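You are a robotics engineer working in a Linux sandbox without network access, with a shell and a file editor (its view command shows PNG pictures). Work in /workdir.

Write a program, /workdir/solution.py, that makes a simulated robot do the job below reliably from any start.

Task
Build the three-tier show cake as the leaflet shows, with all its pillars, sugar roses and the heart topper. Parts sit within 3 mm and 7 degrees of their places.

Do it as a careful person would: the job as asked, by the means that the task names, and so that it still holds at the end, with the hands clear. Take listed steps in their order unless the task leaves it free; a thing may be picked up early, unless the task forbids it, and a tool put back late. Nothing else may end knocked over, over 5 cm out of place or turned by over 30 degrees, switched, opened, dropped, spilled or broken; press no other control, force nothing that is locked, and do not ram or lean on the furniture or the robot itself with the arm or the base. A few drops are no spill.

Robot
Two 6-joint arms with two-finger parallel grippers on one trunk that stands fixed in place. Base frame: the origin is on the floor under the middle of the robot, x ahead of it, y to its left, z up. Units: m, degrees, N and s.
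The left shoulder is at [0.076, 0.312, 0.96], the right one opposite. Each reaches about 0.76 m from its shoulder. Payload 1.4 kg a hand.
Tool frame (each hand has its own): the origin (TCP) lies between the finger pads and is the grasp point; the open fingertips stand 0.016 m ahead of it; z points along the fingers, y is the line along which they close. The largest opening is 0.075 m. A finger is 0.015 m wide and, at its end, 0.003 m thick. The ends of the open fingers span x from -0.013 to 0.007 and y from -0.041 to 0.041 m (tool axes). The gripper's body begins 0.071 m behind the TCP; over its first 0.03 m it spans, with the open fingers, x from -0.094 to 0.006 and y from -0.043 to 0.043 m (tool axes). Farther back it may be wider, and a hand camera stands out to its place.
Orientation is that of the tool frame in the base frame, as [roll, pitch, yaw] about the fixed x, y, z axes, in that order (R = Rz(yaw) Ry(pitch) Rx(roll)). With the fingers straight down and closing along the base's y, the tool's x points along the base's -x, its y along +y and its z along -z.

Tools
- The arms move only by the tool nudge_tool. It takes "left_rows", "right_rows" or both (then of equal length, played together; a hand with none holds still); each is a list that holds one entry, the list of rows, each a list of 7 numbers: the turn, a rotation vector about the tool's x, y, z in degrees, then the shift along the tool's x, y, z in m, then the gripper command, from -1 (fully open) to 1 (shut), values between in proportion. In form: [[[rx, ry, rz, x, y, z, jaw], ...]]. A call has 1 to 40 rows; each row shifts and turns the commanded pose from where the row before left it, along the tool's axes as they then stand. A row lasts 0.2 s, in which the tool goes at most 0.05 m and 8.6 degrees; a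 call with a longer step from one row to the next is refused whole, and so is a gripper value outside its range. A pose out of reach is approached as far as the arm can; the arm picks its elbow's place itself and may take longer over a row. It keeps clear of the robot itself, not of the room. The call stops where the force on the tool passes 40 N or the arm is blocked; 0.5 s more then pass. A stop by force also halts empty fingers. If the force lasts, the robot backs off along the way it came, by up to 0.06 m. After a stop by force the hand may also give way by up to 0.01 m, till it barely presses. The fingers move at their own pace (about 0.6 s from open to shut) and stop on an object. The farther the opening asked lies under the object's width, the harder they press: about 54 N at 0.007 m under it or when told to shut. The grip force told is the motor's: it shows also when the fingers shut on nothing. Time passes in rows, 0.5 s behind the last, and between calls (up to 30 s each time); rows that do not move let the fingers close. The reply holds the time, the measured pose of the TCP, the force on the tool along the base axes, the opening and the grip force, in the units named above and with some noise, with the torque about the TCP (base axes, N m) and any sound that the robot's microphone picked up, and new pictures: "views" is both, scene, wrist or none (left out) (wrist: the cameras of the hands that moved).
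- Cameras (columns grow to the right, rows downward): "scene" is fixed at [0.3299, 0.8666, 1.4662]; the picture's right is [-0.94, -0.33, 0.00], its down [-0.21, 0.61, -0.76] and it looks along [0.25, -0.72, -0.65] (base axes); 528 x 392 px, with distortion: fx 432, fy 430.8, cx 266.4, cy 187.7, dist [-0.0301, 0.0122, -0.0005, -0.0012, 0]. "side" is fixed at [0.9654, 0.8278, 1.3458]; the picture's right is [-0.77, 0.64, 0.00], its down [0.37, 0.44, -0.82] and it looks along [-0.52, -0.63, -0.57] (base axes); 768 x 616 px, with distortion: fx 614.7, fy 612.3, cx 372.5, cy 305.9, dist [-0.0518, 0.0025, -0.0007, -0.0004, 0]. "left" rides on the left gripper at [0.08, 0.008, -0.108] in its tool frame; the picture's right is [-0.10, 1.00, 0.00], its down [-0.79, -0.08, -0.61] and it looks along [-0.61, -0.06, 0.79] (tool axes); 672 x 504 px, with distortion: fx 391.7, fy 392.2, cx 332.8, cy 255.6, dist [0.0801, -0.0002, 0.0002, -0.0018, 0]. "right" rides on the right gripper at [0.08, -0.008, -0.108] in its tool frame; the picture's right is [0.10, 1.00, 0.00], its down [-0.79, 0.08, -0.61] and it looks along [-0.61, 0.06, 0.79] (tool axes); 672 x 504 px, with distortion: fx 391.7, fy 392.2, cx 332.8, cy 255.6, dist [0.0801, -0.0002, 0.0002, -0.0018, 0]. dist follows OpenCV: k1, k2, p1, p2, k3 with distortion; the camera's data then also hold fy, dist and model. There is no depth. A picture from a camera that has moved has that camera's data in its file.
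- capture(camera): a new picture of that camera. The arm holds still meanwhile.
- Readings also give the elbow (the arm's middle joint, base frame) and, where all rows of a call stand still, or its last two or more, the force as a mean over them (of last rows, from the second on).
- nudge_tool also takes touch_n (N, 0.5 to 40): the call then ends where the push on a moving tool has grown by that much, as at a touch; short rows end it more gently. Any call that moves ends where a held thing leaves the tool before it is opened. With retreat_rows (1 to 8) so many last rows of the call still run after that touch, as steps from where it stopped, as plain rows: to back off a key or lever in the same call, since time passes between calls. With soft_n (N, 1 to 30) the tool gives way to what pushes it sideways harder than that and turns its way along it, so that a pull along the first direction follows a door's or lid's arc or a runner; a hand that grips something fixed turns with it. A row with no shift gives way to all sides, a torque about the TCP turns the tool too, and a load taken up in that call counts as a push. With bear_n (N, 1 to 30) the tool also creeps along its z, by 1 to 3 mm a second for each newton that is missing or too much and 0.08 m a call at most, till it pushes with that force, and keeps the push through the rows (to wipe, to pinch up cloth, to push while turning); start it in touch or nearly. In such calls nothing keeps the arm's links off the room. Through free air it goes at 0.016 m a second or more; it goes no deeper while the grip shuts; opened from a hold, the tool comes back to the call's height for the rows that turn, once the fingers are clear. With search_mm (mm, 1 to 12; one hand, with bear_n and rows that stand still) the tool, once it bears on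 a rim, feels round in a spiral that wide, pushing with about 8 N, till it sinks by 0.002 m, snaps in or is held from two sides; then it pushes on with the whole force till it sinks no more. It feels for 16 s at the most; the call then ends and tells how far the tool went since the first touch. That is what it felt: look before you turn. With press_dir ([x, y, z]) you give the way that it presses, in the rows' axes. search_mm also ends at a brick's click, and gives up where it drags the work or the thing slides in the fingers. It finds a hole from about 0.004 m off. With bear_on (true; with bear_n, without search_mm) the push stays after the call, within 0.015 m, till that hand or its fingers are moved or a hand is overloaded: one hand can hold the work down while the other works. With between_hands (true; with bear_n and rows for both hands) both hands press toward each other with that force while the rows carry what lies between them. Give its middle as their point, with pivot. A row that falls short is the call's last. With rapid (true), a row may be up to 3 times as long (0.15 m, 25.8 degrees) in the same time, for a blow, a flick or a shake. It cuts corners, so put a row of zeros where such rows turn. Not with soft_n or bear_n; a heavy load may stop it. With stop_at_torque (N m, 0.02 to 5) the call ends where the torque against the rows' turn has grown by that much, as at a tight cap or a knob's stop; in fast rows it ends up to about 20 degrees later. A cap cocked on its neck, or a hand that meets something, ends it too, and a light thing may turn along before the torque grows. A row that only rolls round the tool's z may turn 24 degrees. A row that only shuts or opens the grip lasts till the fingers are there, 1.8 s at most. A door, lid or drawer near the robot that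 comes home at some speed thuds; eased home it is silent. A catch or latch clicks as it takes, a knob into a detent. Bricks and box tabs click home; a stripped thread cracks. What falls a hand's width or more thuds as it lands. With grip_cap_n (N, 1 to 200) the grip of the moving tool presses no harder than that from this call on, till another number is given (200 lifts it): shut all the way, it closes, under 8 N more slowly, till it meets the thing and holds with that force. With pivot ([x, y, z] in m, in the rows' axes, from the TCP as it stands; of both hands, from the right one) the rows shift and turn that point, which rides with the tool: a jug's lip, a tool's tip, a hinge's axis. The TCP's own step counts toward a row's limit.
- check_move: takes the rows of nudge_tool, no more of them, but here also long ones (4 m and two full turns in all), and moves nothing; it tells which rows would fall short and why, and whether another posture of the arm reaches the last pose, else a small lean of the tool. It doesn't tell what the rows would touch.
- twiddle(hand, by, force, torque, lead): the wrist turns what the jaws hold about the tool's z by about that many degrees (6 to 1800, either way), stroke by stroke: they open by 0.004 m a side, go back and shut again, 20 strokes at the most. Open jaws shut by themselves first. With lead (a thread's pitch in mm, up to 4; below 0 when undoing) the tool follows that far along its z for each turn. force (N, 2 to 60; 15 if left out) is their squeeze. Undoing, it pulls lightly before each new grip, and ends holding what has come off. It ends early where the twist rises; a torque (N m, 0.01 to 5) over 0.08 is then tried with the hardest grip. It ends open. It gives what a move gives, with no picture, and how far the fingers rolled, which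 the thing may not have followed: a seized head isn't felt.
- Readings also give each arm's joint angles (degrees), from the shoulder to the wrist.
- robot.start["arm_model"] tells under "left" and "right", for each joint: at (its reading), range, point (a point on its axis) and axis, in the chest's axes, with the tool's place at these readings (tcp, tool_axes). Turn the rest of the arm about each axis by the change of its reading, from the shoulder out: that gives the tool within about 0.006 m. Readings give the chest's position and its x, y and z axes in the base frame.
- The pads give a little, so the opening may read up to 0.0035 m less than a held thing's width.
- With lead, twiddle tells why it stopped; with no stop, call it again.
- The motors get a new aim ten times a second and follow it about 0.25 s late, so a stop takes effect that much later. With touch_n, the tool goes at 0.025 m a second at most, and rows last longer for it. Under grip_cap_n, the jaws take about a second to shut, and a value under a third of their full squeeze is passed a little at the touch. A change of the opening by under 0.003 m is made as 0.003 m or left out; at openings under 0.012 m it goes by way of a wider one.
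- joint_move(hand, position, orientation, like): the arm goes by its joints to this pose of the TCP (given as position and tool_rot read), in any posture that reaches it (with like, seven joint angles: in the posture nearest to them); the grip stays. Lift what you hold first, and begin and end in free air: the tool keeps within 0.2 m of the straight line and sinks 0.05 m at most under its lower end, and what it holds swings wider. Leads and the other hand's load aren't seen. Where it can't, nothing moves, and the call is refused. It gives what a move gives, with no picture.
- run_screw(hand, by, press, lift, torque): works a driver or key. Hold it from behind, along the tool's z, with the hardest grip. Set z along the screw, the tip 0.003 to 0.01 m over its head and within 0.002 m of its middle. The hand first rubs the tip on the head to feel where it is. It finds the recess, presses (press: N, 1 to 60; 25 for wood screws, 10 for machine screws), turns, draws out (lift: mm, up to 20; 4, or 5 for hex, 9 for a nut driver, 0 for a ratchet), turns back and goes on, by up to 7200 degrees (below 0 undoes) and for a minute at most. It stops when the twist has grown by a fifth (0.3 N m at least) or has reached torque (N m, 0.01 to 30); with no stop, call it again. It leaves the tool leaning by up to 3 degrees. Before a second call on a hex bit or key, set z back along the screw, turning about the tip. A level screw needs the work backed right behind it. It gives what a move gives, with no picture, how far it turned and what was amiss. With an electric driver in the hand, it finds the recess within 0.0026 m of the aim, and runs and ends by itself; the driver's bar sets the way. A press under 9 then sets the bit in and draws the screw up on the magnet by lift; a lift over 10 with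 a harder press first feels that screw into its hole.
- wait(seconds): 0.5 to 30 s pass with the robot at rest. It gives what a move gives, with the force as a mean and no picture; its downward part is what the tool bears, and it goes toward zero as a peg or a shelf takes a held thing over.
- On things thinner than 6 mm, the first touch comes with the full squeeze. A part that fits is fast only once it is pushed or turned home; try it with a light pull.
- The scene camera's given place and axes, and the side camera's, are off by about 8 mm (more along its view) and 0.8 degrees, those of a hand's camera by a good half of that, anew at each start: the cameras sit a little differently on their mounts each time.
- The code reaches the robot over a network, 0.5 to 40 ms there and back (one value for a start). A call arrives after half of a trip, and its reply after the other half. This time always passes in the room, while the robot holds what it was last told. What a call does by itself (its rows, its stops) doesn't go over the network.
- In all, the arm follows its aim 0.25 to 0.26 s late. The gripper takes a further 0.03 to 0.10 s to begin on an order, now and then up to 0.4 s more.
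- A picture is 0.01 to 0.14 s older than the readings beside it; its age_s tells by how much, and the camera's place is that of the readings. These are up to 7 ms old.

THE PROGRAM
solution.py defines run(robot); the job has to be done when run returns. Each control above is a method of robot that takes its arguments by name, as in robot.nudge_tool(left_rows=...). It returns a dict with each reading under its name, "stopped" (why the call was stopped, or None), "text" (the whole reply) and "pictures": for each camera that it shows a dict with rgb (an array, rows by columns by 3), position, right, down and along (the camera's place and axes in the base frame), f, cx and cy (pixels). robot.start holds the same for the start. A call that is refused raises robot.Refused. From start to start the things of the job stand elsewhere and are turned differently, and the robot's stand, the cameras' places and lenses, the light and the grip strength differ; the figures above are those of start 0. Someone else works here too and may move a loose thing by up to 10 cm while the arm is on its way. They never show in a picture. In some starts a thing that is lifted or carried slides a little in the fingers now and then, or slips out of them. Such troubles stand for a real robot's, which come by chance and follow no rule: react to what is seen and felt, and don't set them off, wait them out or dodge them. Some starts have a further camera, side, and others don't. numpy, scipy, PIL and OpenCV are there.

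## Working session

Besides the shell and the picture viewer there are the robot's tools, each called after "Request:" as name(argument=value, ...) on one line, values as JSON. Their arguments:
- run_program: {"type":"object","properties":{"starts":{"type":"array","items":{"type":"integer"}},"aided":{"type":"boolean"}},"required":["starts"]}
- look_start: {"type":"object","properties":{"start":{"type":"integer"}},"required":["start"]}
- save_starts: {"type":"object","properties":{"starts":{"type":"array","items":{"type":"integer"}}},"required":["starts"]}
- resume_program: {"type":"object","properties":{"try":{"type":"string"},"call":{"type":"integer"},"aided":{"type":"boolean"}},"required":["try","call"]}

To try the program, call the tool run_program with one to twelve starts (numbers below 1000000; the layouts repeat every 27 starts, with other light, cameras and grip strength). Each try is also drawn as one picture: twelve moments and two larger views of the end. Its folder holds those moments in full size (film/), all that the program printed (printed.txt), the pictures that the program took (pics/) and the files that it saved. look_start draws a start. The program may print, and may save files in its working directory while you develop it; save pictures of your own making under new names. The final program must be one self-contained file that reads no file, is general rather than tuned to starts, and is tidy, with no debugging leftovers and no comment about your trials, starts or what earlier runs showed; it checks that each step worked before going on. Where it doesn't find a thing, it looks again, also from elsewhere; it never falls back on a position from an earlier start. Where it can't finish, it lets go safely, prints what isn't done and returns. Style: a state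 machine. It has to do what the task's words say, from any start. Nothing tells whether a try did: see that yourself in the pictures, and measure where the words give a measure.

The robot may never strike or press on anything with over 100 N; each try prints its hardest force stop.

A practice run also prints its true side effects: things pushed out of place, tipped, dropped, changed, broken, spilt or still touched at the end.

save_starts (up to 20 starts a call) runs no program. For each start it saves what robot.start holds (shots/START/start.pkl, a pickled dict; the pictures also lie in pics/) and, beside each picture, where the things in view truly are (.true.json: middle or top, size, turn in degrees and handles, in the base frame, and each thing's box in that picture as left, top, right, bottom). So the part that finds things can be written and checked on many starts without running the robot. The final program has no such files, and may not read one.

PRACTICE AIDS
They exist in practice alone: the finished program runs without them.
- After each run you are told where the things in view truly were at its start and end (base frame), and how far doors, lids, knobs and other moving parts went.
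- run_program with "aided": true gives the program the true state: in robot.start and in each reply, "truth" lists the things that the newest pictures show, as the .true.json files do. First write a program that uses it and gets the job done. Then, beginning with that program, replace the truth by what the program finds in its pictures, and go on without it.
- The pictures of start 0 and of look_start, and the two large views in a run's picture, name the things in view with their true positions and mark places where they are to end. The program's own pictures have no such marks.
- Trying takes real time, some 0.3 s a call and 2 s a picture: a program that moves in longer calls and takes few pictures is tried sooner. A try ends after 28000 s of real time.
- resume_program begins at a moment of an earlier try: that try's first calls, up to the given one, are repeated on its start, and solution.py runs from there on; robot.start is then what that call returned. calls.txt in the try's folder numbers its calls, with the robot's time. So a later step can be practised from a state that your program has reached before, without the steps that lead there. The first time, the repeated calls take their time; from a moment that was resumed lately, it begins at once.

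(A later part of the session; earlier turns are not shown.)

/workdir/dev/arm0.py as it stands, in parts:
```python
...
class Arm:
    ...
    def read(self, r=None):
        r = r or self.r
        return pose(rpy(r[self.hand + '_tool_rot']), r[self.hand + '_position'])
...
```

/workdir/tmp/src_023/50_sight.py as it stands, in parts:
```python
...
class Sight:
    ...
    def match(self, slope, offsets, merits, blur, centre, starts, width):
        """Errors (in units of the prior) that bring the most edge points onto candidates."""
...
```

```bash
cd /workdir && cat dev/wrap.py dev/snap.py dev/ov.py; cat src/50_sight.py
```

```text
# ================================================================ development wrapper
import time as _time, pickle as _pickle, traceback as _tb, os as _os
_os.makedirs('snap', exist_ok=True); _LOG = open('log.txt', 'w'); _T0 = _time.time(); _REC = []; _N = dict(pic=0, call=0, ov=0); _B = [None]; _TRUTH = [[]]
def _log(*a):
    print(*a, file=_LOG, flush=True)
def _r(v, k=1000, d=1):
    return np.round(np.asarray(v, float) * k, d).tolist()
class _Robot:
    def __init__(self, robot):
        self._robot, self.start, self.Refused = robot, robot.start, robot.Refused
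        _REC.append(('start', {}, self._pack(robot.start)))
    def _pack(self, r):
        r = dict(r)
        r['pictures'] = {k: dict(v, rgb=cv2.imencode('.png', np.asarray(v['rgb']))[1] if k in ('left', 'right') and not _REC else None) for k, v in (r.get('pictures') or {}).items()}
        return r
    def __getattr__(self, name):
        def call(**kw):
            r = getattr(self._robot, name)(**kw); _N['call'] += 1
            _REC.append((name, kw, self._pack(r)))
            if name == 'capture': _N['pic'] += 1
            if r.get('truth'): _TRUTH[0] = r['truth']
            if 'out of reach' in r.get('text', ''): _log('   REACH', r['text'][-200:])
            if r.get('stopped'): _log('   STOPPED', r['stopped'])
            for k in r:
                if 'sound' in k and r[k]: _log('   SOUND', r[k])
            return r
        return call
def _overlay(sight, bodies, name):
    im = (255 * (sight.picture.rgb / 255.) ** .75).astype(np.uint8)
    for b in bodies:
        for p in sight.pixels(sight.edges(b, 6.0).points):
            cv2.circle(im, (int(round(p[0] * 4)), int(round(p[1] * 4))), 3, (0, 255, 0), -1, cv2.LINE_AA, 2)
    _os.makedirs('ov', exist_ok=True)
    cv2.imwrite(name, im[::-1, ::-1, ::-1], [cv2.IMWRITE_JPEG_QUALITY, 88])
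_fit0, _track0, _play0, _settle0 = Sight.fit, Bench.track, Hand.play, Hand.settle
_SH = []
def _fit(self, bodies, **kw):
    s = _fit0(self, bodies, **kw); _SH.append(('r' if kw else '') + '%.2f' % (s or 0)); return s
class _Pickler(_pickle.Pickler):
    def persistent_id(self, o):
        if isinstance(o, type) and globals().get(o.__name__) is o: return o.__name__
        if isinstance(o, _Robot): return 'robot'
        if isinstance(o, Picture): return 'picture'
        if callable(o) and not isinstance(o, type) and getattr(o, '__module__', None) == _log.__module__: return 'robot'
def _dumps(o):
    import io; f = io.BytesIO(); _Pickler(f).dump(o); return f.getvalue()
def _track(self, sight, thing, doubts, *more):
    before = _dumps((self, sight, thing, doubts, more, _B[0]))
    del _SH[:]; t = _time.time(); rel0 = inverse(sight.camera.pose) @ thing.pose
    ok = _track0(self, sight, thing, doubts, *more)
    if (len(_SH) > 1 or ok is False or thing.parent) and _N['pic'] > 4:
        import gzip; _os.makedirs('snap', exist_ok=True); gzip.open(f'snap/{_N["pic"]:03d}{"h" if thing.parent else "s"}.gz', 'wb', 1).write(before)
    d, a = apart(rel0, inverse(sight.camera.pose) @ thing.pose); side = 'LR'[sight.camera is self.hands[1].camera]
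    extra = ''
    if thing.parent: extra = ' inhand %s lean %.1f' % (_r(thing.value[:3, 3]), lean_of(thing.pose))
    low = [(b.name, round(float(v), 2)) for b, v in sight.shares.items() if v < .55]
    _log(f'   pic{_N["pic"]} {side} {thing.name}: {"ok" if ok else "unseen" if ok is None else "FAIL"} {" ".join(_SH)} moved {d*1e3:.1f}mm {a:.1f}deg at {_r(thing.pose[:3,3])} yaw {yaw_of(thing.pose):.1f}{extra} {low or ""} {_time.time()-t:.1f}s')
    sight.drawn = getattr(sight, 'drawn', []) + [b for b in self.things if b.rides_on(thing) and ok]
    _overlay(sight, sight.drawn, f'ov/{_N["pic"]:03d}.jpg')
    return ok
def _play(self, poses, **kw):
    try: _play0(self, poses, **kw)
    finally: _log(f'      c{_N["call"]} {self.side[0].upper()} rows {len(poses)} at {_r(self.tool.pose[:3,3])} lead {_r(self.command[:3,3]-self.reading[:3,3])} gap {self.gap*1e3:.1f} bias {_r(self.bias,57.3,1)[1:4]}')
def _settle(self, goal, *a, **kw):
    n = _N['call']; _settle0(self, goal, *a, **kw)
    _log(f'    settle {_N["call"]-n} calls miss {_r(goal[:3,3]-self.tool.pose[:3,3])} {apart(goal,self.tool.pose)[1]:.1f}deg')
_sits0 = Bench.pose_shown
def _sits(self, part, hand):
    del _SH[:]; pose = _sits0(self, part, hand); plan = _B[0].plan; place = inverse(plan.rest()) @ (part.pose if pose is None else pose)
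    ok = pose is not None and plan.is_met_by(pose)
    if not ok:
        import gzip; gzip.open(f'snap/{_N["pic"]:03d}c.gz', 'wb', 1).write(_dumps((self, self.latest[hand], part, None, None, _B[0])))
    _log(f'   sits {part.name} {hand.side} {ok} {_SH} off {_r(place[:3,3])} lean {lean_of(place):.1f} yaw {wrap(yaw_of(place), 360 / part.symmetry):.1f}'); return pose
Bench.pose_shown = _sits
_ft0 = Bench.find_turn
def _ft(self, sight, family, toll=0.0):
    t = _ft0(self, sight, family, toll)
    if toll and t: _log('   TURNED', t); print('turn corrected', t)
    return t
Bench.find_turn = _ft
Sight.fit, Bench.track, Hand.play, Hand.settle = _fit, _track, _play, _settle
def _wrap_state(name):
    f = getattr(Builder, name)
    def g(self, *a):
        _B[0] = self; p = self.plan
        _log(f'== {name} [{_time.time()-_T0:.0f}s c{_N["call"]}]', (f'{p.part.name} {p.hand.side} tilt {np.degrees(np.arccos(-p.grip[2,2])):.0f} cost {p.cost:.1f} seat {p.seat.name}' if p and name == 'reach' else ''), *a)
        try: out = f(self, *a)
        except Trouble as e: _log('   TROUBLE', e); raise
        if p and _TRUTH[0] and name in ('lift', 'align', 'insert', 'release', 'grasp'):
            c = [t for t in _TRUTH[0] if t['name'].split()[0] == p.part.name.split()[0]]
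            if c:
                t = min(c, key=lambda t: length(np.array(t['centre'][:2]) - p.part.pose[:2, 3])); _log('    truth', t['centre'], t.get('yaw'), 'tilt', t.get('tilt'), t.get('foot_top_z'))
        return out
    g.__name__ = name; setattr(Builder, name, g)
for _n in [n for n, f in vars(Builder).items() if callable(f) and not isinstance(f, staticmethod) and f.__code__.co_argcount == 1 and n not in ('__init__', 'run', 'watch', 'back_off', 'turn_corrected')]:
    _wrap_state(_n)
_run0 = run
def run(robot):
    try: _run0(_Robot(robot))
    except Exception:
        _log(_tb.format_exc()); print(_tb.format_exc()[-600:])
    finally:
        _pickle.dump(_REC, open('rec.pkl', 'wb'))
        done = 14 - len(_B[0].undone) if _B[0] else 0
        _log('END', done); print(f'placed {done}/14, {_N["call"]} calls, {_N["pic"]} pictures, {_time.time()-_T0:.0f} s')
import os; os.environ['OMP_NUM_THREADS']='1'; os.environ['OPENBLAS_NUM_THREADS']='1'
from lib import *
import gzip,io,time
np.set_printoptions(precision=2,suppress=True,linewidth=200)
def rundir(run): return '/workdir/runs/%03d_start%s'%(int(run.split('_')[0]),run.split('_')[1])
def picture(S,run,n):
    d=rundir(run); rec=pickle.load(open(d+'/rec.pkl','rb')); caps=[r for r in rec if r[0]=='capture']; name,kw,r=caps[n-1]
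    files=sorted(f for f in glob.glob(d+'/pics/*.png')+glob.glob(d+'/pics/*.jpg') if not os.path.basename(f).startswith('000')); files.sort(key=lambda f:int(os.path.basename(f).split('_')[0]))
    assert len(files)==len(caps),(len(files),len(caps))
    return S.Picture(dict(r['pictures'][kw['camera']],rgb=np.array(Image.open(files[n-1]).convert('RGB'))))
def snap(S,run,tag):
    pic=picture(S,run,int(tag[:-1]))
    class U(pickle.Unpickler):
        def persistent_load(self,p): return pic if p=='picture' else None if p=='robot' else getattr(S,p)
    out=U(gzip.open(f'{rundir(run)}/snap/{int(tag[:-1]):03d}{tag[-1]}.gz')).load(); S.builder=out[-1]; return out[:5]
import sys,cv2,numpy as np
# ov.py run cols scale n n n ...
run,cols,scale=sys.argv[1],int(sys.argv[2]),float(sys.argv[3]); import glob
d='/workdir/runs/%03d_start%s'%(int(run.split('_')[0]),run.split('_')[1]) if not run.startswith('tmp') else '/workdir/'+run
ims=[]
for n in sys.argv[4:]:
    n,_,box=n.partition(':'); im=cv2.imread(f'{d}/ov/{int(n):03d}.jpg')
    if box: x0,y0,x1,y1=map(int,box.split(',')); im=im[y0:y1,x0:x1]
    im=cv2.resize(im,None,fx=scale,fy=scale,interpolation=cv2.INTER_AREA if scale<1 else cv2.INTER_CUBIC); cv2.putText(im,n,(4,16),0,.55,(0,255,255),2); ims.append(im)
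w=max(i.shape[1] for i in ims);h=max(i.shape[0] for i in ims); cols=min(cols,len(ims))
W=np.zeros((h*((len(ims)+cols-1)//cols),w*cols,3),np.uint8)
for k,i in enumerate(ims): W[(k//cols)*h:(k//cols)*h+i.shape[0],(k%cols)*w:(k%cols)*w+i.shape[1]]=i
cv2.imwrite('/workdir/tmp/o.png',W)


# ---------------------------------------------------------------- fitting shapes to pictures

def hidden(eye, points, solids):
    """Whether any of the solids lies between the eye and each point."""
    covered, points = np.zeros(len(points), bool), points + 4 * MM * unit(eye - points)
    for solid in solids:
        back = inverse(solid.pose)
        local_eye, local_points = apply(back, eye), apply(back, points)
        for hull in solid.shape.hulls:
            covered |= hull.hides(local_eye, local_points, solid.halo)
    return covered


class Sight:
    """A picture together with the frame of its camera; fits the belief to the edges in it."""
    EDGE_NOISE = 1.6
    CANDIDATES = 5
    ROUND = ('board', 'cake', 'plate')

    def __init__(self, picture, camera, solids):
        self.picture, self.camera, self.solids, self.belief = picture, camera, solids, camera.belief
        self.random = np.random.default_rng(0)
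        self.shares = {}

    @property
    def eye(self):
        return self.camera.pose[:3, 3]

    def pixels(self, points):
        return self.picture.project(apply(inverse(self.camera.pose), points))

    def outline(self, body, spacing):
        """The body's edges in the base frame, about `spacing` pixels apart."""
        pose, eye = body.pose, self.eye
        step = spacing * max(length(pose[:3, 3] - eye), 0.1) / self.picture.focal[0]
        return body.shape.edges(apply(inverse(pose), eye), step).placed(pose)

    def edges(self, body, spacing=7.0):
        """Those of the body's edges that the picture shows."""
        edges, eye = self.outline(body, spacing), self.eye
        ahead = (edges.points - eye) @ self.camera.pose[:3, 2] > 0.03
        edges = edges[ahead & self.picture.holds(self.pixels(edges.points))]
        return edges[~hidden(eye, edges.points, [solid for solid in self.solids if solid is not body])]

    def normals(self, edges):
        """The edges' pixels, their normals in the picture, and how a shift of each point moves it along those."""
        pixels = self.pixels(edges.points)
        flow = np.stack([(self.pixels(edges.points + 1e-5 * axis) - pixels) / 1e-5 for axis in np.eye(3)], -1)
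        normal = unit(np.einsum('nij,nj->ni', flow, edges.along))[:, ::-1] * [1, -1]
        normal *= np.where(np.einsum('ni,nij,nj->n', normal, flow, edges.outward) < 0, -1, 1)[:, None]
        return pixels, normal, np.einsum('ni,nij->nj', normal, flow)

    def candidates(self, edges, pixels, normal, reach):
        """The best few edges of the picture along each normal: their offsets and merits."""
        offsets = np.arange(-reach - 3, reach + 4)
        line = pixels[:, None] + offsets[:, None] * normal[:, None]
        side = 2 * normal[:, None, ::-1] * [1, -1]
        tones = [lookup(self.picture.tone, line + k * side) for k in (-1, 0, 1)]
        tone = sum(tones) / 3
        across = length(tone[:, 4:-2] - tone[:, 2:-4])
        strength = np.maximum(across - 0.35 * length(tones[2] - tones[0])[:, 3:-3], 0)
        merit = strength ** 2 / (strength ** 2 + 0.45 ** 2)
        fall = np.zeros_like(merit)
        for names, sign in ((edges.inner, 1), (edges.outer, -1)):
            for material in sorted(set(names) - {''}):
                rows = (names == material) & (edges.inner != edges.outer)
                like = lookup(self.picture.likeness(material), line[rows])
                own, other = [(like[:, :-6] + like[:, 1:-5]) / 2, (like[:, 5:-1] + like[:, 6:]) / 2][::sign]
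                fall[rows] += np.maximum(own - other, np.minimum(own - 0.45, 0))
        merit *= np.interp(fall, [-0.3, 0.0, 0.4], [0.05, 0.35, 1.0])
        before, here, after = across[:, :-2], across[:, 1:-1], across[:, 2:]
        peak = (here > before) & (here >= after) & self.picture.holds(line[:, 4:-4], 2)
        exact = offsets[4:-4] + 0.5 * (before - after) / np.minimum(before - 2 * here + after, -1e-6)
        merit = np.where(peak, merit[:, 1:-1], 0)
        best = np.argsort(-merit * np.exp(-0.3 * (offsets[4:-4] / reach) ** 2), axis=1)[:, :self.CANDIDATES]
        return np.take_along_axis(np.where(peak, exact, 0), best, 1), np.take_along_axis(merit, best, 1)

    def match(self, slope, offsets, merits, blur, centre, starts, width):
        """Errors (in units of the prior) that bring the most edge points onto candidates."""
        guesses, noise = np.array(starts), self.EDGE_NOISE ** 2 + 4 * blur ** 2
        widths = np.where(np.arange(len(guesses)) % 3 == 1, min(width, 2.0), width)[:, None]
        for sigma in np.r_[np.geomspace(widths, 0.9, 7), [np.full_like(widths, 0.9)] * 3]:
            window = sigma ** 2 + blur ** 2
            miss = offsets - (guesses @ slope.T)[..., None]
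            likely = merits * np.exp(-0.5 * miss ** 2 / window[..., None])
            total = likely.sum(2)
            weight = total / (total + 0.06) / (noise + sigma ** 2 - 0.81)
            aim = (likely * offsets).sum(2) / np.maximum(total, 1e-12)
            weighted = weight[:, None] * slope.T
            guesses = np.linalg.solve(weighted @ slope + np.eye(len(centre)),
                                      weighted @ aim[..., None] + centre[:, None])[..., 0]
        worth = 0.4 * np.log(total + 0.06).sum(1) - 0.5 * ((guesses - centre) ** 2).sum(1)
        best = np.argmax(worth)
        return guesses[best], weight[best], total[best]

    def fit(self, bodies, round_only=False):
        """Corrects the belief; tells which share of the bodies' edge points fits (None if too few are in view)."""
        root = self.belief.root()
        state = self.search(bodies, root)
        for attempt, most_doubt in enumerate((10.0, 3.0, 1.5, 1.0)):
            pieces = [self.edges(body) for body in bodies]
            pieces = [piece[np.isin(piece.label, self.ROUND) | (not round_only)] for piece in pieces]
            edges, owner = Edges.join(pieces), np.repeat(np.arange(len(bodies)), [len(piece.points) for piece in pieces])
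            if len(owner) < 12:
                return None
            pixels, normal, pull = self.normals(edges)
            twist, own = np.c_[pull, np.cross(edges.points, pull)], self.camera.slope()
            slope = np.concatenate([twist[owner == i] @ (body.slope() - own) for i, body in enumerate(bodies)]) @ root
            doubt = min(np.percentile(length(slope), 80), most_doubt)
            offsets, merits = self.candidates(edges, pixels, normal, int(3 * doubt + 4))
            _, sizes, axes = np.linalg.svd(slope, full_matrices=False)
            axes = axes[sizes > 0.02]
            starts = self.random.normal(size=(1 if attempt > 1 else 24, len(axes)))
            starts *= np.minimum(1, doubt * np.sqrt(len(owner) / 3) / sizes[:len(axes)])
            starts[:2] = 0
            step, weight, total = self.match(slope @ axes.T, offsets, merits, edges.blur * length(pull), -axes @ state,
                                             starts, max(1.2, doubt * 0.5))
            self.belief.correct(root @ (step @ axes))
            state += step @ axes
        self.belief.covariance = root @ np.linalg.solve((slope.T * weight) @ slope + np.eye(len(state)), root.T)
        self.shares = {body: (total[owner == i] > 0.08).mean() for i, body in enumerate(bodies) if (owner == i).sum() > 7}
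        return (total > 0.08).mean()

    def search(self, bodies, root):
        """Where the doubt is too wide for edges to be matched, moves the belief to where the colours fit."""
        state = np.zeros(root.shape[1])
        for narrowing in (1.0, 0.25):
            centre = bodies[0].pose[:3, 3]
            slope = adjoint(offset(*-centre)) @ (bodies[0].slope() - self.camera.slope()) @ root
            axes = np.linalg.svd(slope, full_matrices=False)[2]
            doubt = narrowing * np.linalg.norm(slope[:3], 2)
            if doubt < 0.02 * length(centre - self.eye):
                break
            score, best = self.colour_score(bodies, doubt), np.zeros((1, len(axes)))
            for scale, count in ((1.1, int(np.clip(doubt / (0.03 * MM), 400, 4000))), (0.15, 400), (0.05, 200)):
                steps = best[np.arange(count) % len(best)] + narrowing * scale * self.random.normal(size=(count, len(axes)))
                twists = steps @ axes @ slope.T
                worth = score(frame(turn(twists[:, 3:]), centre + twists[:, :3]) @ offset(*-centre))
                best = steps[np.argsort(0.004 * length(steps + axes @ state) ** 2 - worth)[:8]]
            self.belief.correct(root @ (best[0] @ axes))
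            state += best[0] @ axes
        return state

    def colour_score(self, bodies, doubt):
        """A function that tells how well the bodies' colours fit after each of many rigid motions."""
        edges = Edges.join([self.outline(body, 14.0) for body in bodies])
        edges = edges[edges.outer != 'dark']
        eye, to_camera, depth = self.eye, inverse(self.camera.pose), np.clip(doubt / 5, 5 * MM, 10 * MM)
        across = unit(np.cross(edges.along, edges.points - eye))
        across *= np.where((across * edges.outward).sum(1) < 0, -1, 1)[:, None]
        columns, rows = np.meshgrid(*(np.arange(0, size + 8, 8) for size in self.picture.size))
        far = (length(bodies[0].pose[:3, 3] - eye) + 2 * doubt) * self.picture.rays(np.c_[columns.ravel(), rows.ravel()])
        free = ~hidden(eye, apply(self.camera.pose, far), [solid for solid in self.solids if solid not in bodies])
        free = np.float32(free).reshape(rows.shape)
        maps = {name: cv2.GaussianBlur(self.picture.likeness(name), (0, 0), 2.0) for name in sorted(set(edges.inner))}

        def score(motions):
            if len(motions) > 500:
                return np.r_[score(motions[:500]), score(motions[500:])]
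            motions, total = to_camera @ motions, np.zeros(len(motions))
            for name, like in maps.items():
                points, step = edges.points[edges.inner == name], across[edges.inner == name]
                for inward, outward in ((0.4, 0.4), (0.7, 1.0)):
                    inside, outside = (self.picture.project(apply(motions, points + k * depth * step))
                                       for k in (-inward, outward))
                    seen = self.picture.holds(inside) * self.picture.holds(outside)
                    seen = seen * lookup(free, inside / 8) * lookup(free, outside / 8)
                    total += (seen * (lookup(like, inside) - lookup(like, outside))).sum(1)
            return total / max(2 * len(edges.points), 1)
        return score

    def support(self, bodies):
        """How well the picture bears out the edges that aren't round about a cake's axis."""
        edges = Edges.join([self.edges(body, 3.0) for body in bodies])
        edges = edges[~np.isin(edges.label, self.ROUND)]
        if not len(edges.points):
            return 0.0
        offsets, merits = self.candidates(edges, *self.normals(edges)[:2], 5)
        return ((merits * np.exp(-0.5 * (offsets / 2) ** 2)).max(1) - 0.1).sum()
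```

```bash
cd /workdir && python3 dev/ov.py 23_297 2 0.9 2 4 5 177 && grep -n "pic17[5-9]\|pic18[0-5]\|^==.*survey\|TROUBLE" runs/023_start297/log.txt | cut -c1-220 | head -50
```

```text
1:== survey [0s c0] 
792:   TROUBLE the small tier is not where it was
794:== survey [858s c465] 
827:   TROUBLE the small tier is not where it was
829:== survey [965s c483] 
834:   pic175 L large tier: ok 0.86 moved 1.5mm 0.2deg at [611.7, 29.1, 740.0] yaw -4.6  0.8s
835:   pic175 L pillar rack: ok 0.92 moved 0.4mm 0.1deg at [530.2, 236.3, 740.0] yaw -3.6  0.0s
836:   pic175 L flower rack: ok 0.88 moved 0.2mm 0.2deg at [530.3, -189.0, 740.0] yaw -0.9  0.1s
837:   pic175 L small tier: FAIL r0.42 0.34 moved 0.0mm 0.0deg at [550.0, 100.0, 776.0] yaw 36.3 [('small tier', 0.34)] 0.8s
839:   pic176 R large tier: ok 0.91 moved 1.0mm 0.2deg at [611.5, 29.3, 740.0] yaw -4.6  0.8s
840:   pic176 R pillar rack: ok 0.88 moved 0.4mm 0.1deg at [530.2, 236.5, 740.0] yaw -3.7  0.1s
841:   pic176 R flower rack: ok 0.93 moved 0.2mm 0.0deg at [530.3, -188.8, 740.0] yaw -0.8  0.1s
842:   pic176 R small tier: FAIL r0.14 0.13 moved 0.0mm 0.0deg at [550.0, -80.0, 776.0] yaw 36.3 [('small tier', 0.13)] 1.0s
844:   pic177 L pillar rack: ok 0.86 moved 1.8mm 0.2deg at [530.2, 236.6, 740.0] yaw -3.6  0.1s
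845:   pic177 L small tier: ok r0.64 0.64 moved 328.9mm 1.2deg at [804.5, 178.8, 776.0] yaw 37.5  1.6s
847:   pic178 R flower rack: ok 0.86 moved 1.4mm 0.3deg at [530.2, -188.8, 740.0] yaw -0.9  0.1s
848:   pic178 R small tier: FAIL r0.49 0.45 moved 0.0mm 0.0deg at [530.0, -330.0, 776.0] yaw 36.3 [('small tier', 0.45)] 0.9s
850:   pic179 L small tier: FAIL r0.34 0.36 moved 0.0mm 0.0deg at [660.0, 330.0, 776.0] yaw 36.3 [('small tier', 0.36)] 0.9s
852:   pic180 R small tier: FAIL r0.03 0.03 moved 0.0mm 0.0deg at [660.0, -330.0, 776.0] yaw 36.3 [('small tier', 0.03)] 3.2s
854:   pic181 L large tier: ok 0.89 moved 2.8mm 0.3deg at [611.4, 29.1, 740.0] yaw -4.6  0.4s
855:   pic181 L pillar rack: ok 0.95 moved 0.5mm 0.1deg at [530.1, 236.4, 740.0] yaw -3.6  0.1s
856:   pic181 L small tier: FAIL r0.39 0.40 moved 0.0mm 0.0deg at [450.0, 200.0, 776.0] yaw 36.3 [('small tier', 0.4)] 2.3s
858:   pic182 R large tier: ok 0.91 moved 2.2mm 0.2deg at [611.4, 29.2, 740.0] yaw -4.7  1.3s
859:   pic182 R flower rack: ok 0.92 moved 0.5mm 0.1deg at [530.2, -188.8, 740.0] yaw -0.9  0.3s
860:   pic182 R small tier: ok r0.49 0.54 moved 146.7mm 40.8deg at [486.3, -342.3, 776.0] yaw -4.5 [('small tier', 0.54)] 2.9s
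864:   pic183 R small tier: FAIL 0.40 0.44 r0.48 0.48 moved 0.0mm 0.0deg at [486.3, -342.3, 776.0] yaw -4.5 [('small tier', 0.48)] 2.3s
865:   TROUBLE the small tier is not where it was
867:== survey [1053s c503] 
869:   pic184 R flower rack: ok 0.89 moved 2.0mm 0.3deg at [529.9, -189.2, 740.0] yaw -1.1  0.4s
870:   pic184 R small tier: FAIL r0.55 0.51 moved 0.0mm 0.0deg at [486.3, -342.3, 776.0] yaw -4.5 [('small tier', 0.51)] 3.4s
872:   pic185 L large tier: ok 0.87 moved 1.1mm 0.3deg at [611.3, 28.9, 740.0] yaw -4.6  0.3s
873:   pic185 L pillar rack: ok 0.90 moved 0.3mm 0.0deg at [530.1, 236.1, 740.0] yaw -3.6  0.1s
874:   pic185 L flower rack: ok 0.88 moved 0.2mm 0.2deg at [529.9, -189.2, 740.0] yaw -0.9  0.1s
875:   pic185 L small tier: FAIL r0.36 0.32 moved 0.0mm 0.0deg at [550.0, 100.0, 776.0] yaw -4.5 [('small tier', 0.32)] 0.7s
903:   TROUBLE the small tier is not where it was
905:== survey [1123s c523] 
942:   TROUBLE the small tier is not where it was
944:== survey [1191s c543] 
976:   TROUBLE not found: small tier
978:== survey [1236s c561] 
1014:   TROUBLE the small tier is not where it was
```

View /workdir/tmp/o.png

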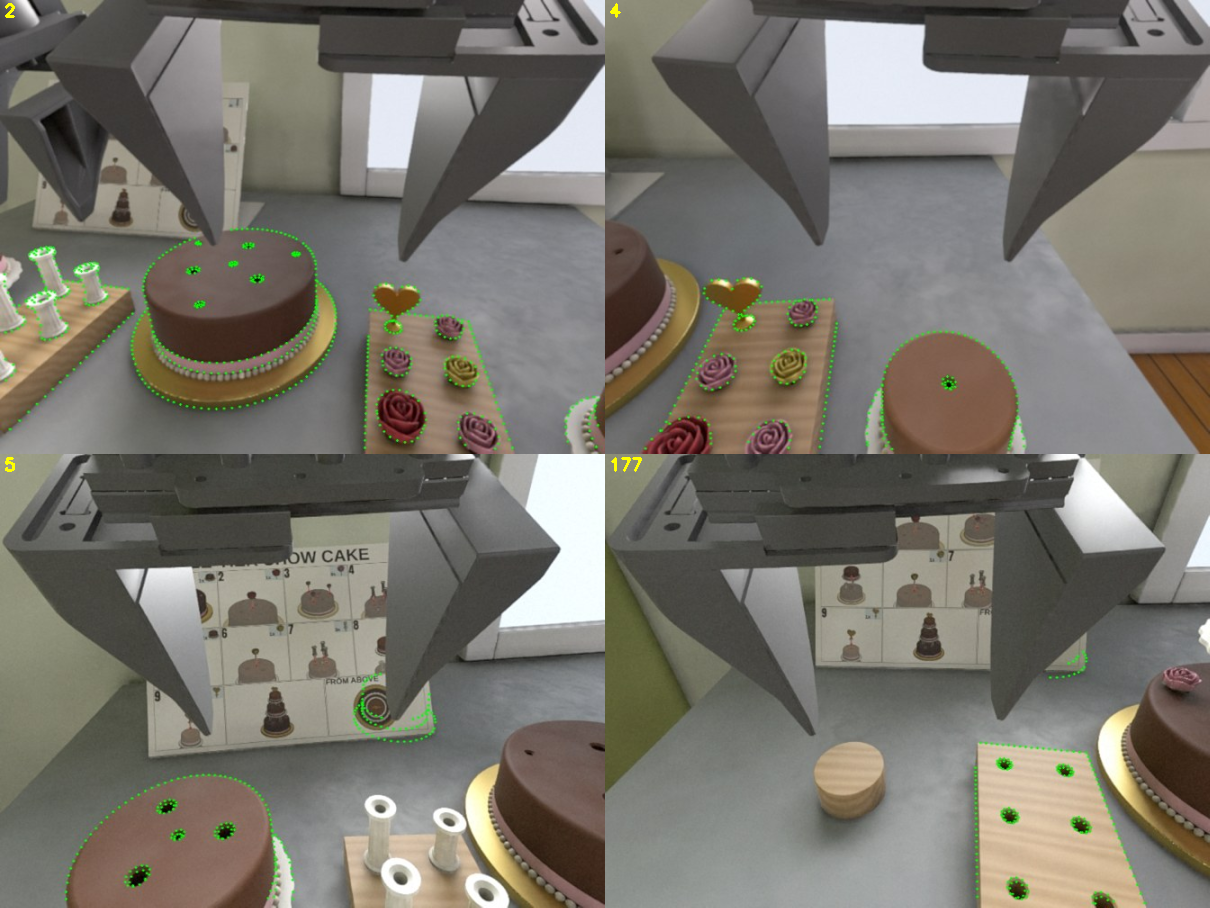

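```bash
cd /workdir && cat src/70_plan.py | sed -n 1,400p
```

```text
# ---------------------------------------------------------------- planning

def fixture(*boxes):
    return Solid(None, np.eye(4), Shape([], [Hull.box(*spans) for spans in boxes]))


TABLE_TOP = fixture(((400, 1500), (-1000, 1000), (0, TABLE / MM)))
TRUNK = fixture(((-150, 150), (-450, 450), (0, 865)), ((-100, 60), (-60, 60), (0, 1600)))
BOUNDS = fixture(((800, 1500), (-1000, 1000), (0, 1600)), ((-300, 1500), (680, 1000), (0, 1600)),
                 ((-300, 1500), (-1000, -680), (0, 1600)))
ROOM = [TABLE_TOP, TRUNK, BOUNDS]


def clearance(hand, angles, gap, obstacles, margin=0.0):
    """For each posture the arm's least clearance, as a multiple of the wanted one (3 at the most)."""
    centres, radii, needs = hand.balls(np.atleast_2d(angles), gap)
    ratio = np.full(centres.shape[:2], 3.0)
    for solid in obstacles:
        local = apply(inverse(solid.pose), centres)
        wanted = np.maximum(needs, margin) + 8 * solid.halo
        for hull in solid.shape.hulls:
            rows, balls = np.nonzero(length(local - hull.middle) < hull.radius + radii + 3 * wanted)
            room = hull.distance(local[rows, balls]) - radii[balls]
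            ratio[rows, balls] = np.minimum(ratio[rows, balls], room / wanted[balls])
    return ratio.min(1)


def strain(hand, poses, gap, obstacles, margin=0.0, least_leeway=5.0):
    """What it costs the arm to stand at each pose: much near a joint's end or an obstacle."""
    angles = hand.solve(poses.reshape(-1, 4, 4))
    leeway = hand.chain.leeway(angles)
    cost, within = np.full(len(angles), np.inf), leeway > least_leeway
    if within.any():
        room = clearance(hand, angles[within], gap, obstacles, margin)
        cost[within] = (np.where(room > 0.5, np.maximum(1.6 - room, 0) ** 2 * 4, np.inf)
                        + 3 * np.maximum(1 - leeway[within] / 30, 0) ** 2)
    return cost.reshape(poses.shape[:-2])


def handling_cost(hand, part, pose, grips, cost, obstacles):
    """Adds what it costs to come to each grip of a part at this pose with open fingers, and to lift it."""
    grasps, across = pose @ grips, -pose[1, 3] * np.sign(hand.chain.points[0, 1])
    cost, approach = cost + 100 * max(across, 0) ** 2, part.approach(grasps)
    stages = ((grasps, part.opening), (approach, part.opening), (moved(grasps, part.lift * UP), part.width),
              (moved(grasps, (approach - grasps)[..., :3, 3] / 2), part.opening))
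    for poses, gap in stages:
        possible = np.isfinite(cost)
        cost[possible] += strain(hand, poses[possible], gap, obstacles, least_leeway=part.least_leeway) / 2
    return cost


def setting_cost(hand, part, seat, holds, cost, obstacles):
    """The same for a seat, where a tier may go in leaning a little if the wrist can't hold it level."""
    best = handling_cost(hand, part, seat.pose, holds, cost, obstacles)
    for lean in part.leans:
        dipped = frame(turn(lean * DEG * np.cross(UP, holds[..., :3, 2]))) @ holds
        best = np.minimum(best, handling_cost(hand, part, seat.pose, dipped, cost + (lean / 1.8) ** 2, obstacles))
    return best


def by_turn(taking, setting):
    """Costs of a transfer for each turn of the part on its new seat, each kind of grip and each side."""
    return np.array([taking + np.roll(setting, -turns, 1) for turns in range(len(AZIMUTHS))])


class Transfer:
    """The cheapest way for a hand to take a part and set it on a seat; `onward` prices each turn that it may have there."""

    def __init__(self, hand, part, seat, taking, setting, onward):
        total = by_turn(taking, setting) + onward[:, None, None]
        turns, style, side = np.unravel_index(np.argmin(total), total.shape)
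        self.hand, self.part, self.seat = hand, part, seat
        self.cost, self.grip, self.yaw = total[turns, style, side], part.grips()[0][style, side], AZIMUTHS[turns]
        self.hold, self.onward, self.azimuth = part.holds()[style, side], onward, AZIMUTHS[side]
        self.origin, self.first_yaw = part.seat, yaw_of(inverse(part.seat.pose) @ part.pose)

    def rest(self, height=0.0):
        """The part's pose on the seat, or at a height over it."""
        return self.seat.pose @ frame(about_z(self.yaw), height * UP)

    def carried(self, height):
        """The tool's pose with the held part's lowest peg at a height over its place, as upright as the arm can hold it."""
        pose = self.hand.pose_at(self.hand.posture(self.rest(height) @ inverse(self.part.value)))
        miss = self.miss(pose @ self.part.value, height)
        return moved(pose, -np.r_[miss[:, :2].mean(0), miss[:, 2].min()])

    def miss(self, pose, height=0.0):
        """How far each peg's tip is off its place when the part has this pose."""
        return apply(pose, self.part.peg_tips) - apply(self.rest(height), self.part.peg_tips)

    def centring(self):
        """The way to take up the play in the hole, so that the tiers' offsets don't add up."""
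        return np.clip(2 * (self.seat.base.pose - self.seat.parent.pose)[:3, 3], -MM, MM) * (1, 1, 0)

    def is_met_by(self, pose):
        place, on_table = inverse(self.rest()) @ pose, self.seat in self.part.homes
        turned = abs(wrap(yaw_of(place), 360 / self.part.symmetry))
        return on_table or length(place[:3, 3]) < 3 * MM and lean_of(place) < 6 and turned < 6

    def adapt(self, obstacles):
        """Picks the turn on the seat anew, for the way that the part truly sits in the hand."""
        holds = frame(about_z(AZIMUTHS)) @ inverse(self.part.value)
        change = np.abs(wrap(AZIMUTHS - self.yaw))
        cost = setting_cost(self.hand, self.part, self.seat, holds, self.onward + (change > 0) + change / 90, obstacles)
        if np.isfinite(cost.min()):
            self.yaw = AZIMUTHS[np.argmin(cost)]

    def turn_back(self):
        self.seat, self.yaw, self.onward = self.origin, self.first_yaw, np.zeros(len(AZIMUTHS))

    def shun(self):
        """Makes grips like this one dearer from now on."""
        dislike = 4 * np.exp(-(wrap(AZIMUTHS - self.azimuth) / 25) ** 2)
        self.part.shunned[self.hand] = self.part.shunned.get(self.hand, 0) + dislike


def plan_transfer(hands, part, seat, obstacles):
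    """The first leg of the cheapest way to the seat: straight there, or to a spare seat for a new grip."""
    grips, grip_cost = part.grips()
    free = np.where(np.isfinite(grip_cost), 0, np.inf)
    fitting = np.where(AZIMUTHS % (360 / part.symmetry) == 0, part.turning_cost * (AZIMUTHS > 0), np.inf)
    taking = {hand: handling_cost(hand, part, part.pose, grips, grip_cost + part.shunned.get(hand, 0), obstacles)
              for hand in hands}
    setting = {hand: setting_cost(hand, part, seat, part.holds(), free, obstacles) for hand in hands}
    plans = [Transfer(hand, part, seat, taking[hand], setting[hand], fitting) for hand in hands]
    if min(plan.cost for plan in plans) > part.regrip_cost:
        rest = {hand: (by_turn(grip_cost, setting[hand]) + fitting[:, None, None]).min(0) for hand in hands}
        for spare in (home for home in part.homes if home.part in (None, part)):
            there = {hand: handling_cost(hand, part, spare.pose, grips, free, obstacles) for hand in hands}
            onward = np.min([by_turn(rest[hand], there[hand]).min((1, 2)) for hand in hands], 0) + part.regrip_cost
            plans += [Transfer(hand, part, spare, taking[hand], there[hand], onward) for hand in hands]
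    return min(plans, key=lambda plan: plan.cost)


def plan_views(hand, targets, elevations, distance, obstacles, blockers, other_eye=None):
    """Postures from which the hand's camera sees the targets, across the line of sight of `other_eye`; the best first."""
    aim = targets.mean(0)
    azimuth, elevation, scale, side, dip = combinations(range(-120, 121, 10), elevations, (0.85, 1, 1.2, 1.45),
                                                        (-18, 0, 18), (17, 27))
    rotation = tool_rotation(azimuth + side, 90 - elevation - dip)
    eyes = aim - (distance * scale)[:, None] * tool_rotation(azimuth, 90 - elevation)[:, :, 2]
    poses = frame(rotation, eyes - rotate(rotation, hand.camera.value[:3, 3]))
    cost = (strain(hand, poses, OPEN, obstacles, 15 * MM) + 6 * np.log(scale) ** 2 + (side / 30) ** 2
            + np.abs(elevation - elevations[0]) / 20)
    cost += (azimuth / 40) ** 2 if other_eye is None else 4 * (unit(eyes - aim) @ unit(other_eye - aim)) ** 2
    angles = hand.solve(poses)
    cost += 0.5 * length(angles - hand.angles)
    order = [i for i in np.argsort(cost)[:200] if np.isfinite(cost[i])]
    for i in order:
        cost[i] += 8 * hidden(eyes[i], targets, blockers).mean()
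    chosen = []
    for i in sorted(order, key=lambda i: cost[i]):
        if all(length(angles[i] - posture) > 0.35 for posture in chosen):
            chosen.append(angles[i])
    return chosen[:4]


def plan_route(hand, goal, obstacles):
    """Postures to pass through on the way to the goal, clear of the obstacles; or None."""
    margin, gap = 18 * MM, max(hand.gap, hand.opening)
    if clearance(hand, goal, gap, obstacles)[0] < 0.4:
        return None
    ends = hand.pose_at(np.array([hand.angles, goal]))
    end_room = 0.85 * clearance(hand, np.array([hand.angles, goal]), gap, obstacles, margin) - 0.1
    poses = blend(*ends, np.array([0, 0.5, 1]))
    inward = unit((hand.chain.points[0] - poses[:, :3, 3]) * (1, 1, 0))
    vias = [moved(poses, back * inward + rise * UP) for back in (0, 0.06, 0.14) for rise in (0, 0.04, 0.1, 0.18)]
    vias = np.r_[hand.solve(np.concatenate(vias)), [hand.home, (hand.home + goal) / 2, (hand.home + hand.angles) / 2]]
    vias = np.r_[vias, vias + np.random.default_rng(0).normal(0, 15 * DEG, vias.shape)]
    vias = vias[hand.chain.leeway(vias) > 4]
    nodes = np.r_[[hand.angles, goal], vias[clearance(hand, vias, gap, obstacles, margin) > 0.6]]

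    def passable(first, last):
        angles = np.linspace(first, last, int(np.abs(last - first).max() / (1.5 * DEG)) + 2)
        tools = hand.pose_at(angles)
        if isinstance(hand.load, Tier) and (tools @ hand.load.value)[:, 2, 2].min() < np.cos(18 * DEG):
            return False
        wanted = (end_room + length(tools[:, None, :3, 3] - ends[:, :3, 3]) / (80 * MM)).min(1)
        return (clearance(hand, angles, gap, obstacles, margin) >= np.minimum(wanted, 1)).all()

    weights, checked = length(nodes[:, None] - nodes) + 0.15, set()
    for _ in range(300):
        previous = dijkstra(weights, indices=1, return_predecessors=True)[1]
        route = [0]
        while route[-1] > 1 or route == [0]:
            route.append(previous[route[-1]])
        if route[-1] < 0:
            return None
        for leg in zip(route, route[1:]):
            if leg not in checked and not passable(*nodes[list(leg)]):
                weights[leg] = weights[leg[::-1]] = np.inf
                break
            checked.add(leg)
        else:
            return list(nodes[route[1:]])
    return None
```

```bash
cd /workdir && cat > dev/disc.py <<'EOF'
import glob,re,sys,collections
rows=[]
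for d in sorted(glob.glob('runs/0*_start*')):
    try: L=open(d+'/log.txt').read().split('\n')
    except: continue
    if int(d[5:8])<int(sys.argv[1]): continue
    st=None; n=0
    for l in L:
        if l.startswith('=='):
            st=l.split()[1]
        m=re.match(r'\s+pic(\d+) (\w) ([a-z ]+): ok (r[\d.]+ )?([\d.]+) moved ([\d.]+)mm [\d.]+deg at \[([-\d.]+), ([-\d.]+)',l)
        if st=='survey' and m and (m[4] or ('rack' in m[3] and float(m[6])>15)):
            rows.append((float(m[5]),d[5:],m[1],m[3],m[4],float(m[6]),m[7],m[8]))
print(len(rows))
for r in sorted(rows)[:int(sys.argv[2])]: print(r)
EOF
python3 dev/disc.py 10 45
```

```text
701
(0.52, '012_start20', '2', 'small tier', 'r0.56 ', 299.2, '663.5', '196.0')
(0.52, '019_start196', '2', 'small tier', 'r0.52 ', 263.3, '508.7', '-340.0')
(0.52, '022_start0', '1', 'flower rack', None, 137.1, '537.3', '236.1')
(0.53, '018_start102', '2', 'medium tier', 'r0.51 ', 288.6, '604.9', '-363.1')
(0.53, '023_start297', '192', 'small tier', 'r0.52 ', 146.9, '486.6', '-342.4')
(0.53, '023_start305', '2', 'medium tier', 'r0.53 ', 258.4, '494.1', '-332.2')
(0.54, '019_start195', '168', 'small tier', 'r0.48 ', 274.0, '811.4', '182.1')
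(0.54, '023_start297', '172', 'small tier', 'r0.53 ', 146.3, '486.9', '-342.0')
(0.54, '023_start297', '182', 'small tier', 'r0.49 ', 146.7, '486.3', '-342.3')
(0.55, '012_start2', '1', 'pillar rack', None, 133.0, '562.4', '232.5')
(0.55, '015_start7', '2', 'pillar rack', None, 321.3, '552.3', '240.2')
(0.55, '016_start8', '1', 'flower rack', None, 135.6, '500.9', '226.3')
(0.55, '023_start297', '202', 'small tier', 'r0.53 ', 146.7, '486.6', '-342.2')
(0.55, '023_start297', '221', 'small tier', 'r0.54 ', 146.6, '486.6', '-342.2')
(0.55, '023_start300', '1', 'flower rack', None, 145.5, '520.9', '242.5')
(0.56, '018_start110', '2', 'medium tier', 'r0.54 ', 262.2, '575.4', '-341.0')
(0.56, '019_start197', '1', 'small tier', 'r0.56 ', 280.4, '647.2', '362.5')
(0.57, '023_start297', '5', 'small tier', 'r0.57 ', 216.5, '811.4', '175.1')
(0.57, '023_start304', '2', 'medium tier', 'r0.57 ', 294.1, '508.0', '-371.1')
(0.58, '015_start20', '2', 'pillar rack', None, 327.8, '602.9', '243.1')
(0.59, '010_start0', '1', 'pillar rack', None, 140.2, '594.8', '232.7')
(0.61, '011_start10', '1', 'pillar rack', None, 155.6, '578.4', '253.2')
(0.61, '012_start10', '1', 'pillar rack', None, 157.1, '577.3', '255.1')
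(0.61, '015_start0', '1', 'pillar rack', None, 140.5, '595.1', '232.9')
(0.61, '015_start10', '1', 'pillar rack', None, 156.5, '577.9', '254.2')
(0.61, '016_start12', '1', 'pillar rack', None, 159.4, '576.9', '256.5')
(0.61, '017_start8', '1', 'pillar rack', None, 125.0, '560.4', '224.3')
(0.62, '016_start8', '1', 'pillar rack', None, 125.5, '560.0', '224.8')
(0.62, '017_start8', '1', 'small tier', 'r0.54 ', 280.9, '643.4', '364.1')
(0.63, '016_start8', '1', 'small tier', 'r0.61 ', 281.0, '642.3', '364.9')
(0.63, '020_start211', '2', 'medium tier', 'r0.61 ', 268.3, '580.0', '-346.5')
(0.64, '016_start18', '1', 'pillar rack', None, 152.1, '587.9', '247.2')
(0.64, '023_start297', '177', 'small tier', 'r0.64 ', 328.9, '804.5', '178.8')
(0.66, '016_start14', '1', 'pillar rack', None, 126.5, '589.7', '219.6')
(0.66, '019_start203', '1', 'pillar rack', None, 127.9, '586.7', '222.5')
(0.66, '023_start305', '1', 'small tier', 'r0.64 ', 282.4, '640.1', '367.4')
(0.67, '010_start0', '7', 'flower rack', None, 88.2, '529.9', '237.4')
(0.67, '023_start308', '1', 'pillar rack', None, 149.8, '526.2', '247.9')
(0.72, '019_start195', '2', 'medium tier', 'r0.78 ', 491.3, '616.9', '406.8')
(0.74, '015_start2', '7', 'pillar rack', None, 61.3, '500.5', '235.0')
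(0.74, '020_start195', '2', 'medium tier', 'r0.71 ', 492.1, '618.7', '407.4')
(0.75, '012_start2', '7', 'pillar rack', None, 59.0, '499.3', '232.5')
(0.75, '019_start206', '75', 'pillar rack', None, 308.6, '530.7', '227.9')
(0.77, '017_start9', '1', 'pillar rack', None, 147.7, '527.9', '246.1')
(0.77, '023_start301', '2', 'pillar rack', None, 314.1, '550.2', '234.1')
```

```bash
cd /workdir && cat > dev/disc.py <<'EOF'
import glob,re,sys,collections,numpy as np
rows=[]
pat=re.compile(r'\s+pic(\d+) (\w) ([a-z ]+): ok ([r\d. ]+) moved ([\d.]+)mm [\d.]+deg at \[([-\d.]+), ([-\d.]+), ([-\d.]+)')
for d in sorted(glob.glob('runs/0*_start*')):
    try: L=open(d+'/log.txt').read().split('\n')
    except: continue
    if int(d[5:8])<int(sys.argv[1]): continue
    st=None; fits=[]
    for l in L:
        if l.startswith('=='): st=l.split()[1]
        m=pat.match(l)
        if m: fits.append((st,int(m[1]),m[3],m[4].split(),float(m[5]),np.array([float(m[6]),float(m[7])]),float(m[8]),l))
    for i,(st,n,name,sh,mv,p,z,l) in enumerate(fits):
        if st=='survey' and (sh[0][0]=='r' or ('rack' in name and mv>15 and len(sh)==1)):
            later=[f for f in fits[i+1:] if f[2]==name and f[0]!='survey' and f[6]<780]
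            if not later: continue
            err=np.linalg.norm(later[0][5]-p)
            rows.append((float(sh[-1]),d[5:],n,name,round(err),p.tolist(),l[l.rfind('yaw'):][:100]))
true=[r for r in rows if r[4]<20]; false=[r for r in rows if r[4]>=20]
print(len(true),len(false))
print('true lowest'); [print(r) for r in sorted(true)[:14]]
print('false highest'); [print(r) for r in sorted(false)[::-1][:22]]
EOF
python3 dev/disc.py 14
```

```text
546 29
true lowest
(0.67, '023_start308', 1, 'pillar rack', 2, [526.2, 247.9], "yaw 0.0 [('short pillar', 0.5)] 2.0s")
(0.72, '019_start195', 2, 'medium tier', 7, [616.9, 406.8], 'yaw -7.4  2.9s')
(0.74, '015_start2', 7, 'pillar rack', 1, [500.5, 235.0], 'yaw 1.0  1.3s')
(0.74, '020_start195', 2, 'medium tier', 6, [618.7, 407.4], 'yaw -7.6  1.5s')
(0.75, '019_start206', 75, 'pillar rack', 1, [530.7, 227.9], 'yaw 3.1  1.7s')
(0.77, '017_start9', 1, 'pillar rack', 2, [527.9, 246.1], 'yaw -0.5  1.3s')
(0.77, '023_start301', 2, 'pillar rack', 1, [550.2, 234.1], 'yaw 0.9  2.7s')
(0.78, '017_start3', 2, 'pillar rack', 5, [524.2, 245.1], 'yaw 0.2  2.8s')
(0.78, '019_start194', 76, 'pillar rack', 1, [527.5, 251.2], 'yaw 0.5  2.2s')
(0.79, '017_start12', 1, 'pillar rack', 9, [517.2, 254.0], 'yaw 4.1  2.3s')
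(0.8, '018_start101', 2, 'small tier', 3, [653.3, -372.4], 'yaw 5.8  1.0s')
(0.8, '019_start202', 2, 'flower rack', 6, [541.7, -187.6], 'yaw 1.4  0.6s')
(0.81, '020_start194', 76, 'pillar rack', 1, [526.1, 251.7], 'yaw 0.8  0.5s')
(0.81, '023_start301', 2, 'small tier', 1, [661.9, -345.3], 'yaw 46.0  3.6s')
false highest
(0.96, '019_start197', 1, 'medium tier', 33, [644.8, 386.2], 'yaw 3.0  0.5s')
(0.96, '016_start8', 1, 'medium tier', 28, [642.6, 388.5], 'yaw 19.2  0.9s')
(0.95, '020_start208', 1, 'flower rack', 20, [484.1, -179.0], 'yaw -5.6  0.5s')
(0.95, '019_start197', 1, 'flower rack', 24, [497.7, -185.8], 'yaw -4.7  0.5s')
(0.91, '017_start8', 1, 'flower rack', 23, [498.2, -184.1], 'yaw -4.2  0.9s')
(0.87, '017_start24', 1, 'small tier', 733, [671.4, 378.0], 'yaw 2.1  1.0s')
(0.82, '018_start105', 1, 'small tier', 735, [671.8, 378.4], 'yaw 4.8  1.8s')
(0.66, '023_start305', 1, 'small tier', 695, [640.1, 367.4], 'yaw -1.1  2.0s')
(0.66, '019_start203', 1, 'pillar rack', 61, [586.7, 222.5], "yaw 0.1 [('long pillar', 0.07), ('short pillar', 0.05)] 0.7s")
(0.66, '016_start14', 1, 'pillar rack', 66, [589.7, 219.6], "yaw -0.7 [('long pillar', 0.07), ('short pillar', 0.05)] 1.4s")
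(0.64, '016_start18', 1, 'pillar rack', 57, [587.9, 247.2], "yaw 1.1 [('pillar rack', 0.51), ('long pillar', 0.0), ('short pillar', 0.0)] 0.8s")
(0.63, '020_start211', 2, 'medium tier', 779, [580.0, -346.5], 'yaw 4.9  1.2s')
(0.62, '017_start8', 1, 'small tier', 688, [643.4, 364.1], 'yaw 5.6  1.4s')
(0.62, '016_start8', 1, 'pillar rack', 65, [560.0, 224.8], "yaw -1.9 [('pillar rack', 0.51), ('long pillar', 0.0), ('short pillar', 0.0)] 0.8s")
(0.61, '017_start8', 1, 'pillar rack', 66, [560.4, 224.3], "yaw -2.1 [('pillar rack', 0.5), ('long pillar', 0.0), ('short pillar', 0.0)] 1.3s")
(0.61, '016_start12', 1, 'pillar rack', 49, [576.9, 256.5], "yaw 3.4 [('pillar rack', 0.5), ('long pillar', 0.07), ('short pillar', 0.0)] 0.6s")
(0.61, '015_start10', 1, 'pillar rack', 54, [577.9, 254.2], "yaw 2.1 [('pillar rack', 0.51), ('long pillar', 0.0), ('short pillar', 0.0)] 0.7s")
(0.61, '015_start0', 1, 'pillar rack', 66, [595.1, 232.9], "yaw -5.6 [('pillar rack', 0.54), ('long pillar', 0.0), ('short pillar', 0.0)] 0.9s")
(0.58, '015_start20', 2, 'pillar rack', 60, [602.9, 243.1], "yaw -1.1 [('pillar rack', 0.35), ('long pillar', 0.13), ('short pillar', 0.09)] 0.8s")
(0.57, '023_start304', 2, 'medium tier', 826, [508.0, -371.1], 'yaw 4.5  3.5s')
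(0.56, '019_start197', 1, 'small tier', 691, [647.2, 362.5], 'yaw -2.5  0.4s')
(0.56, '018_start110', 2, 'medium tier', 783, [575.4, -341.0], 'yaw 9.2  0.7s')
```

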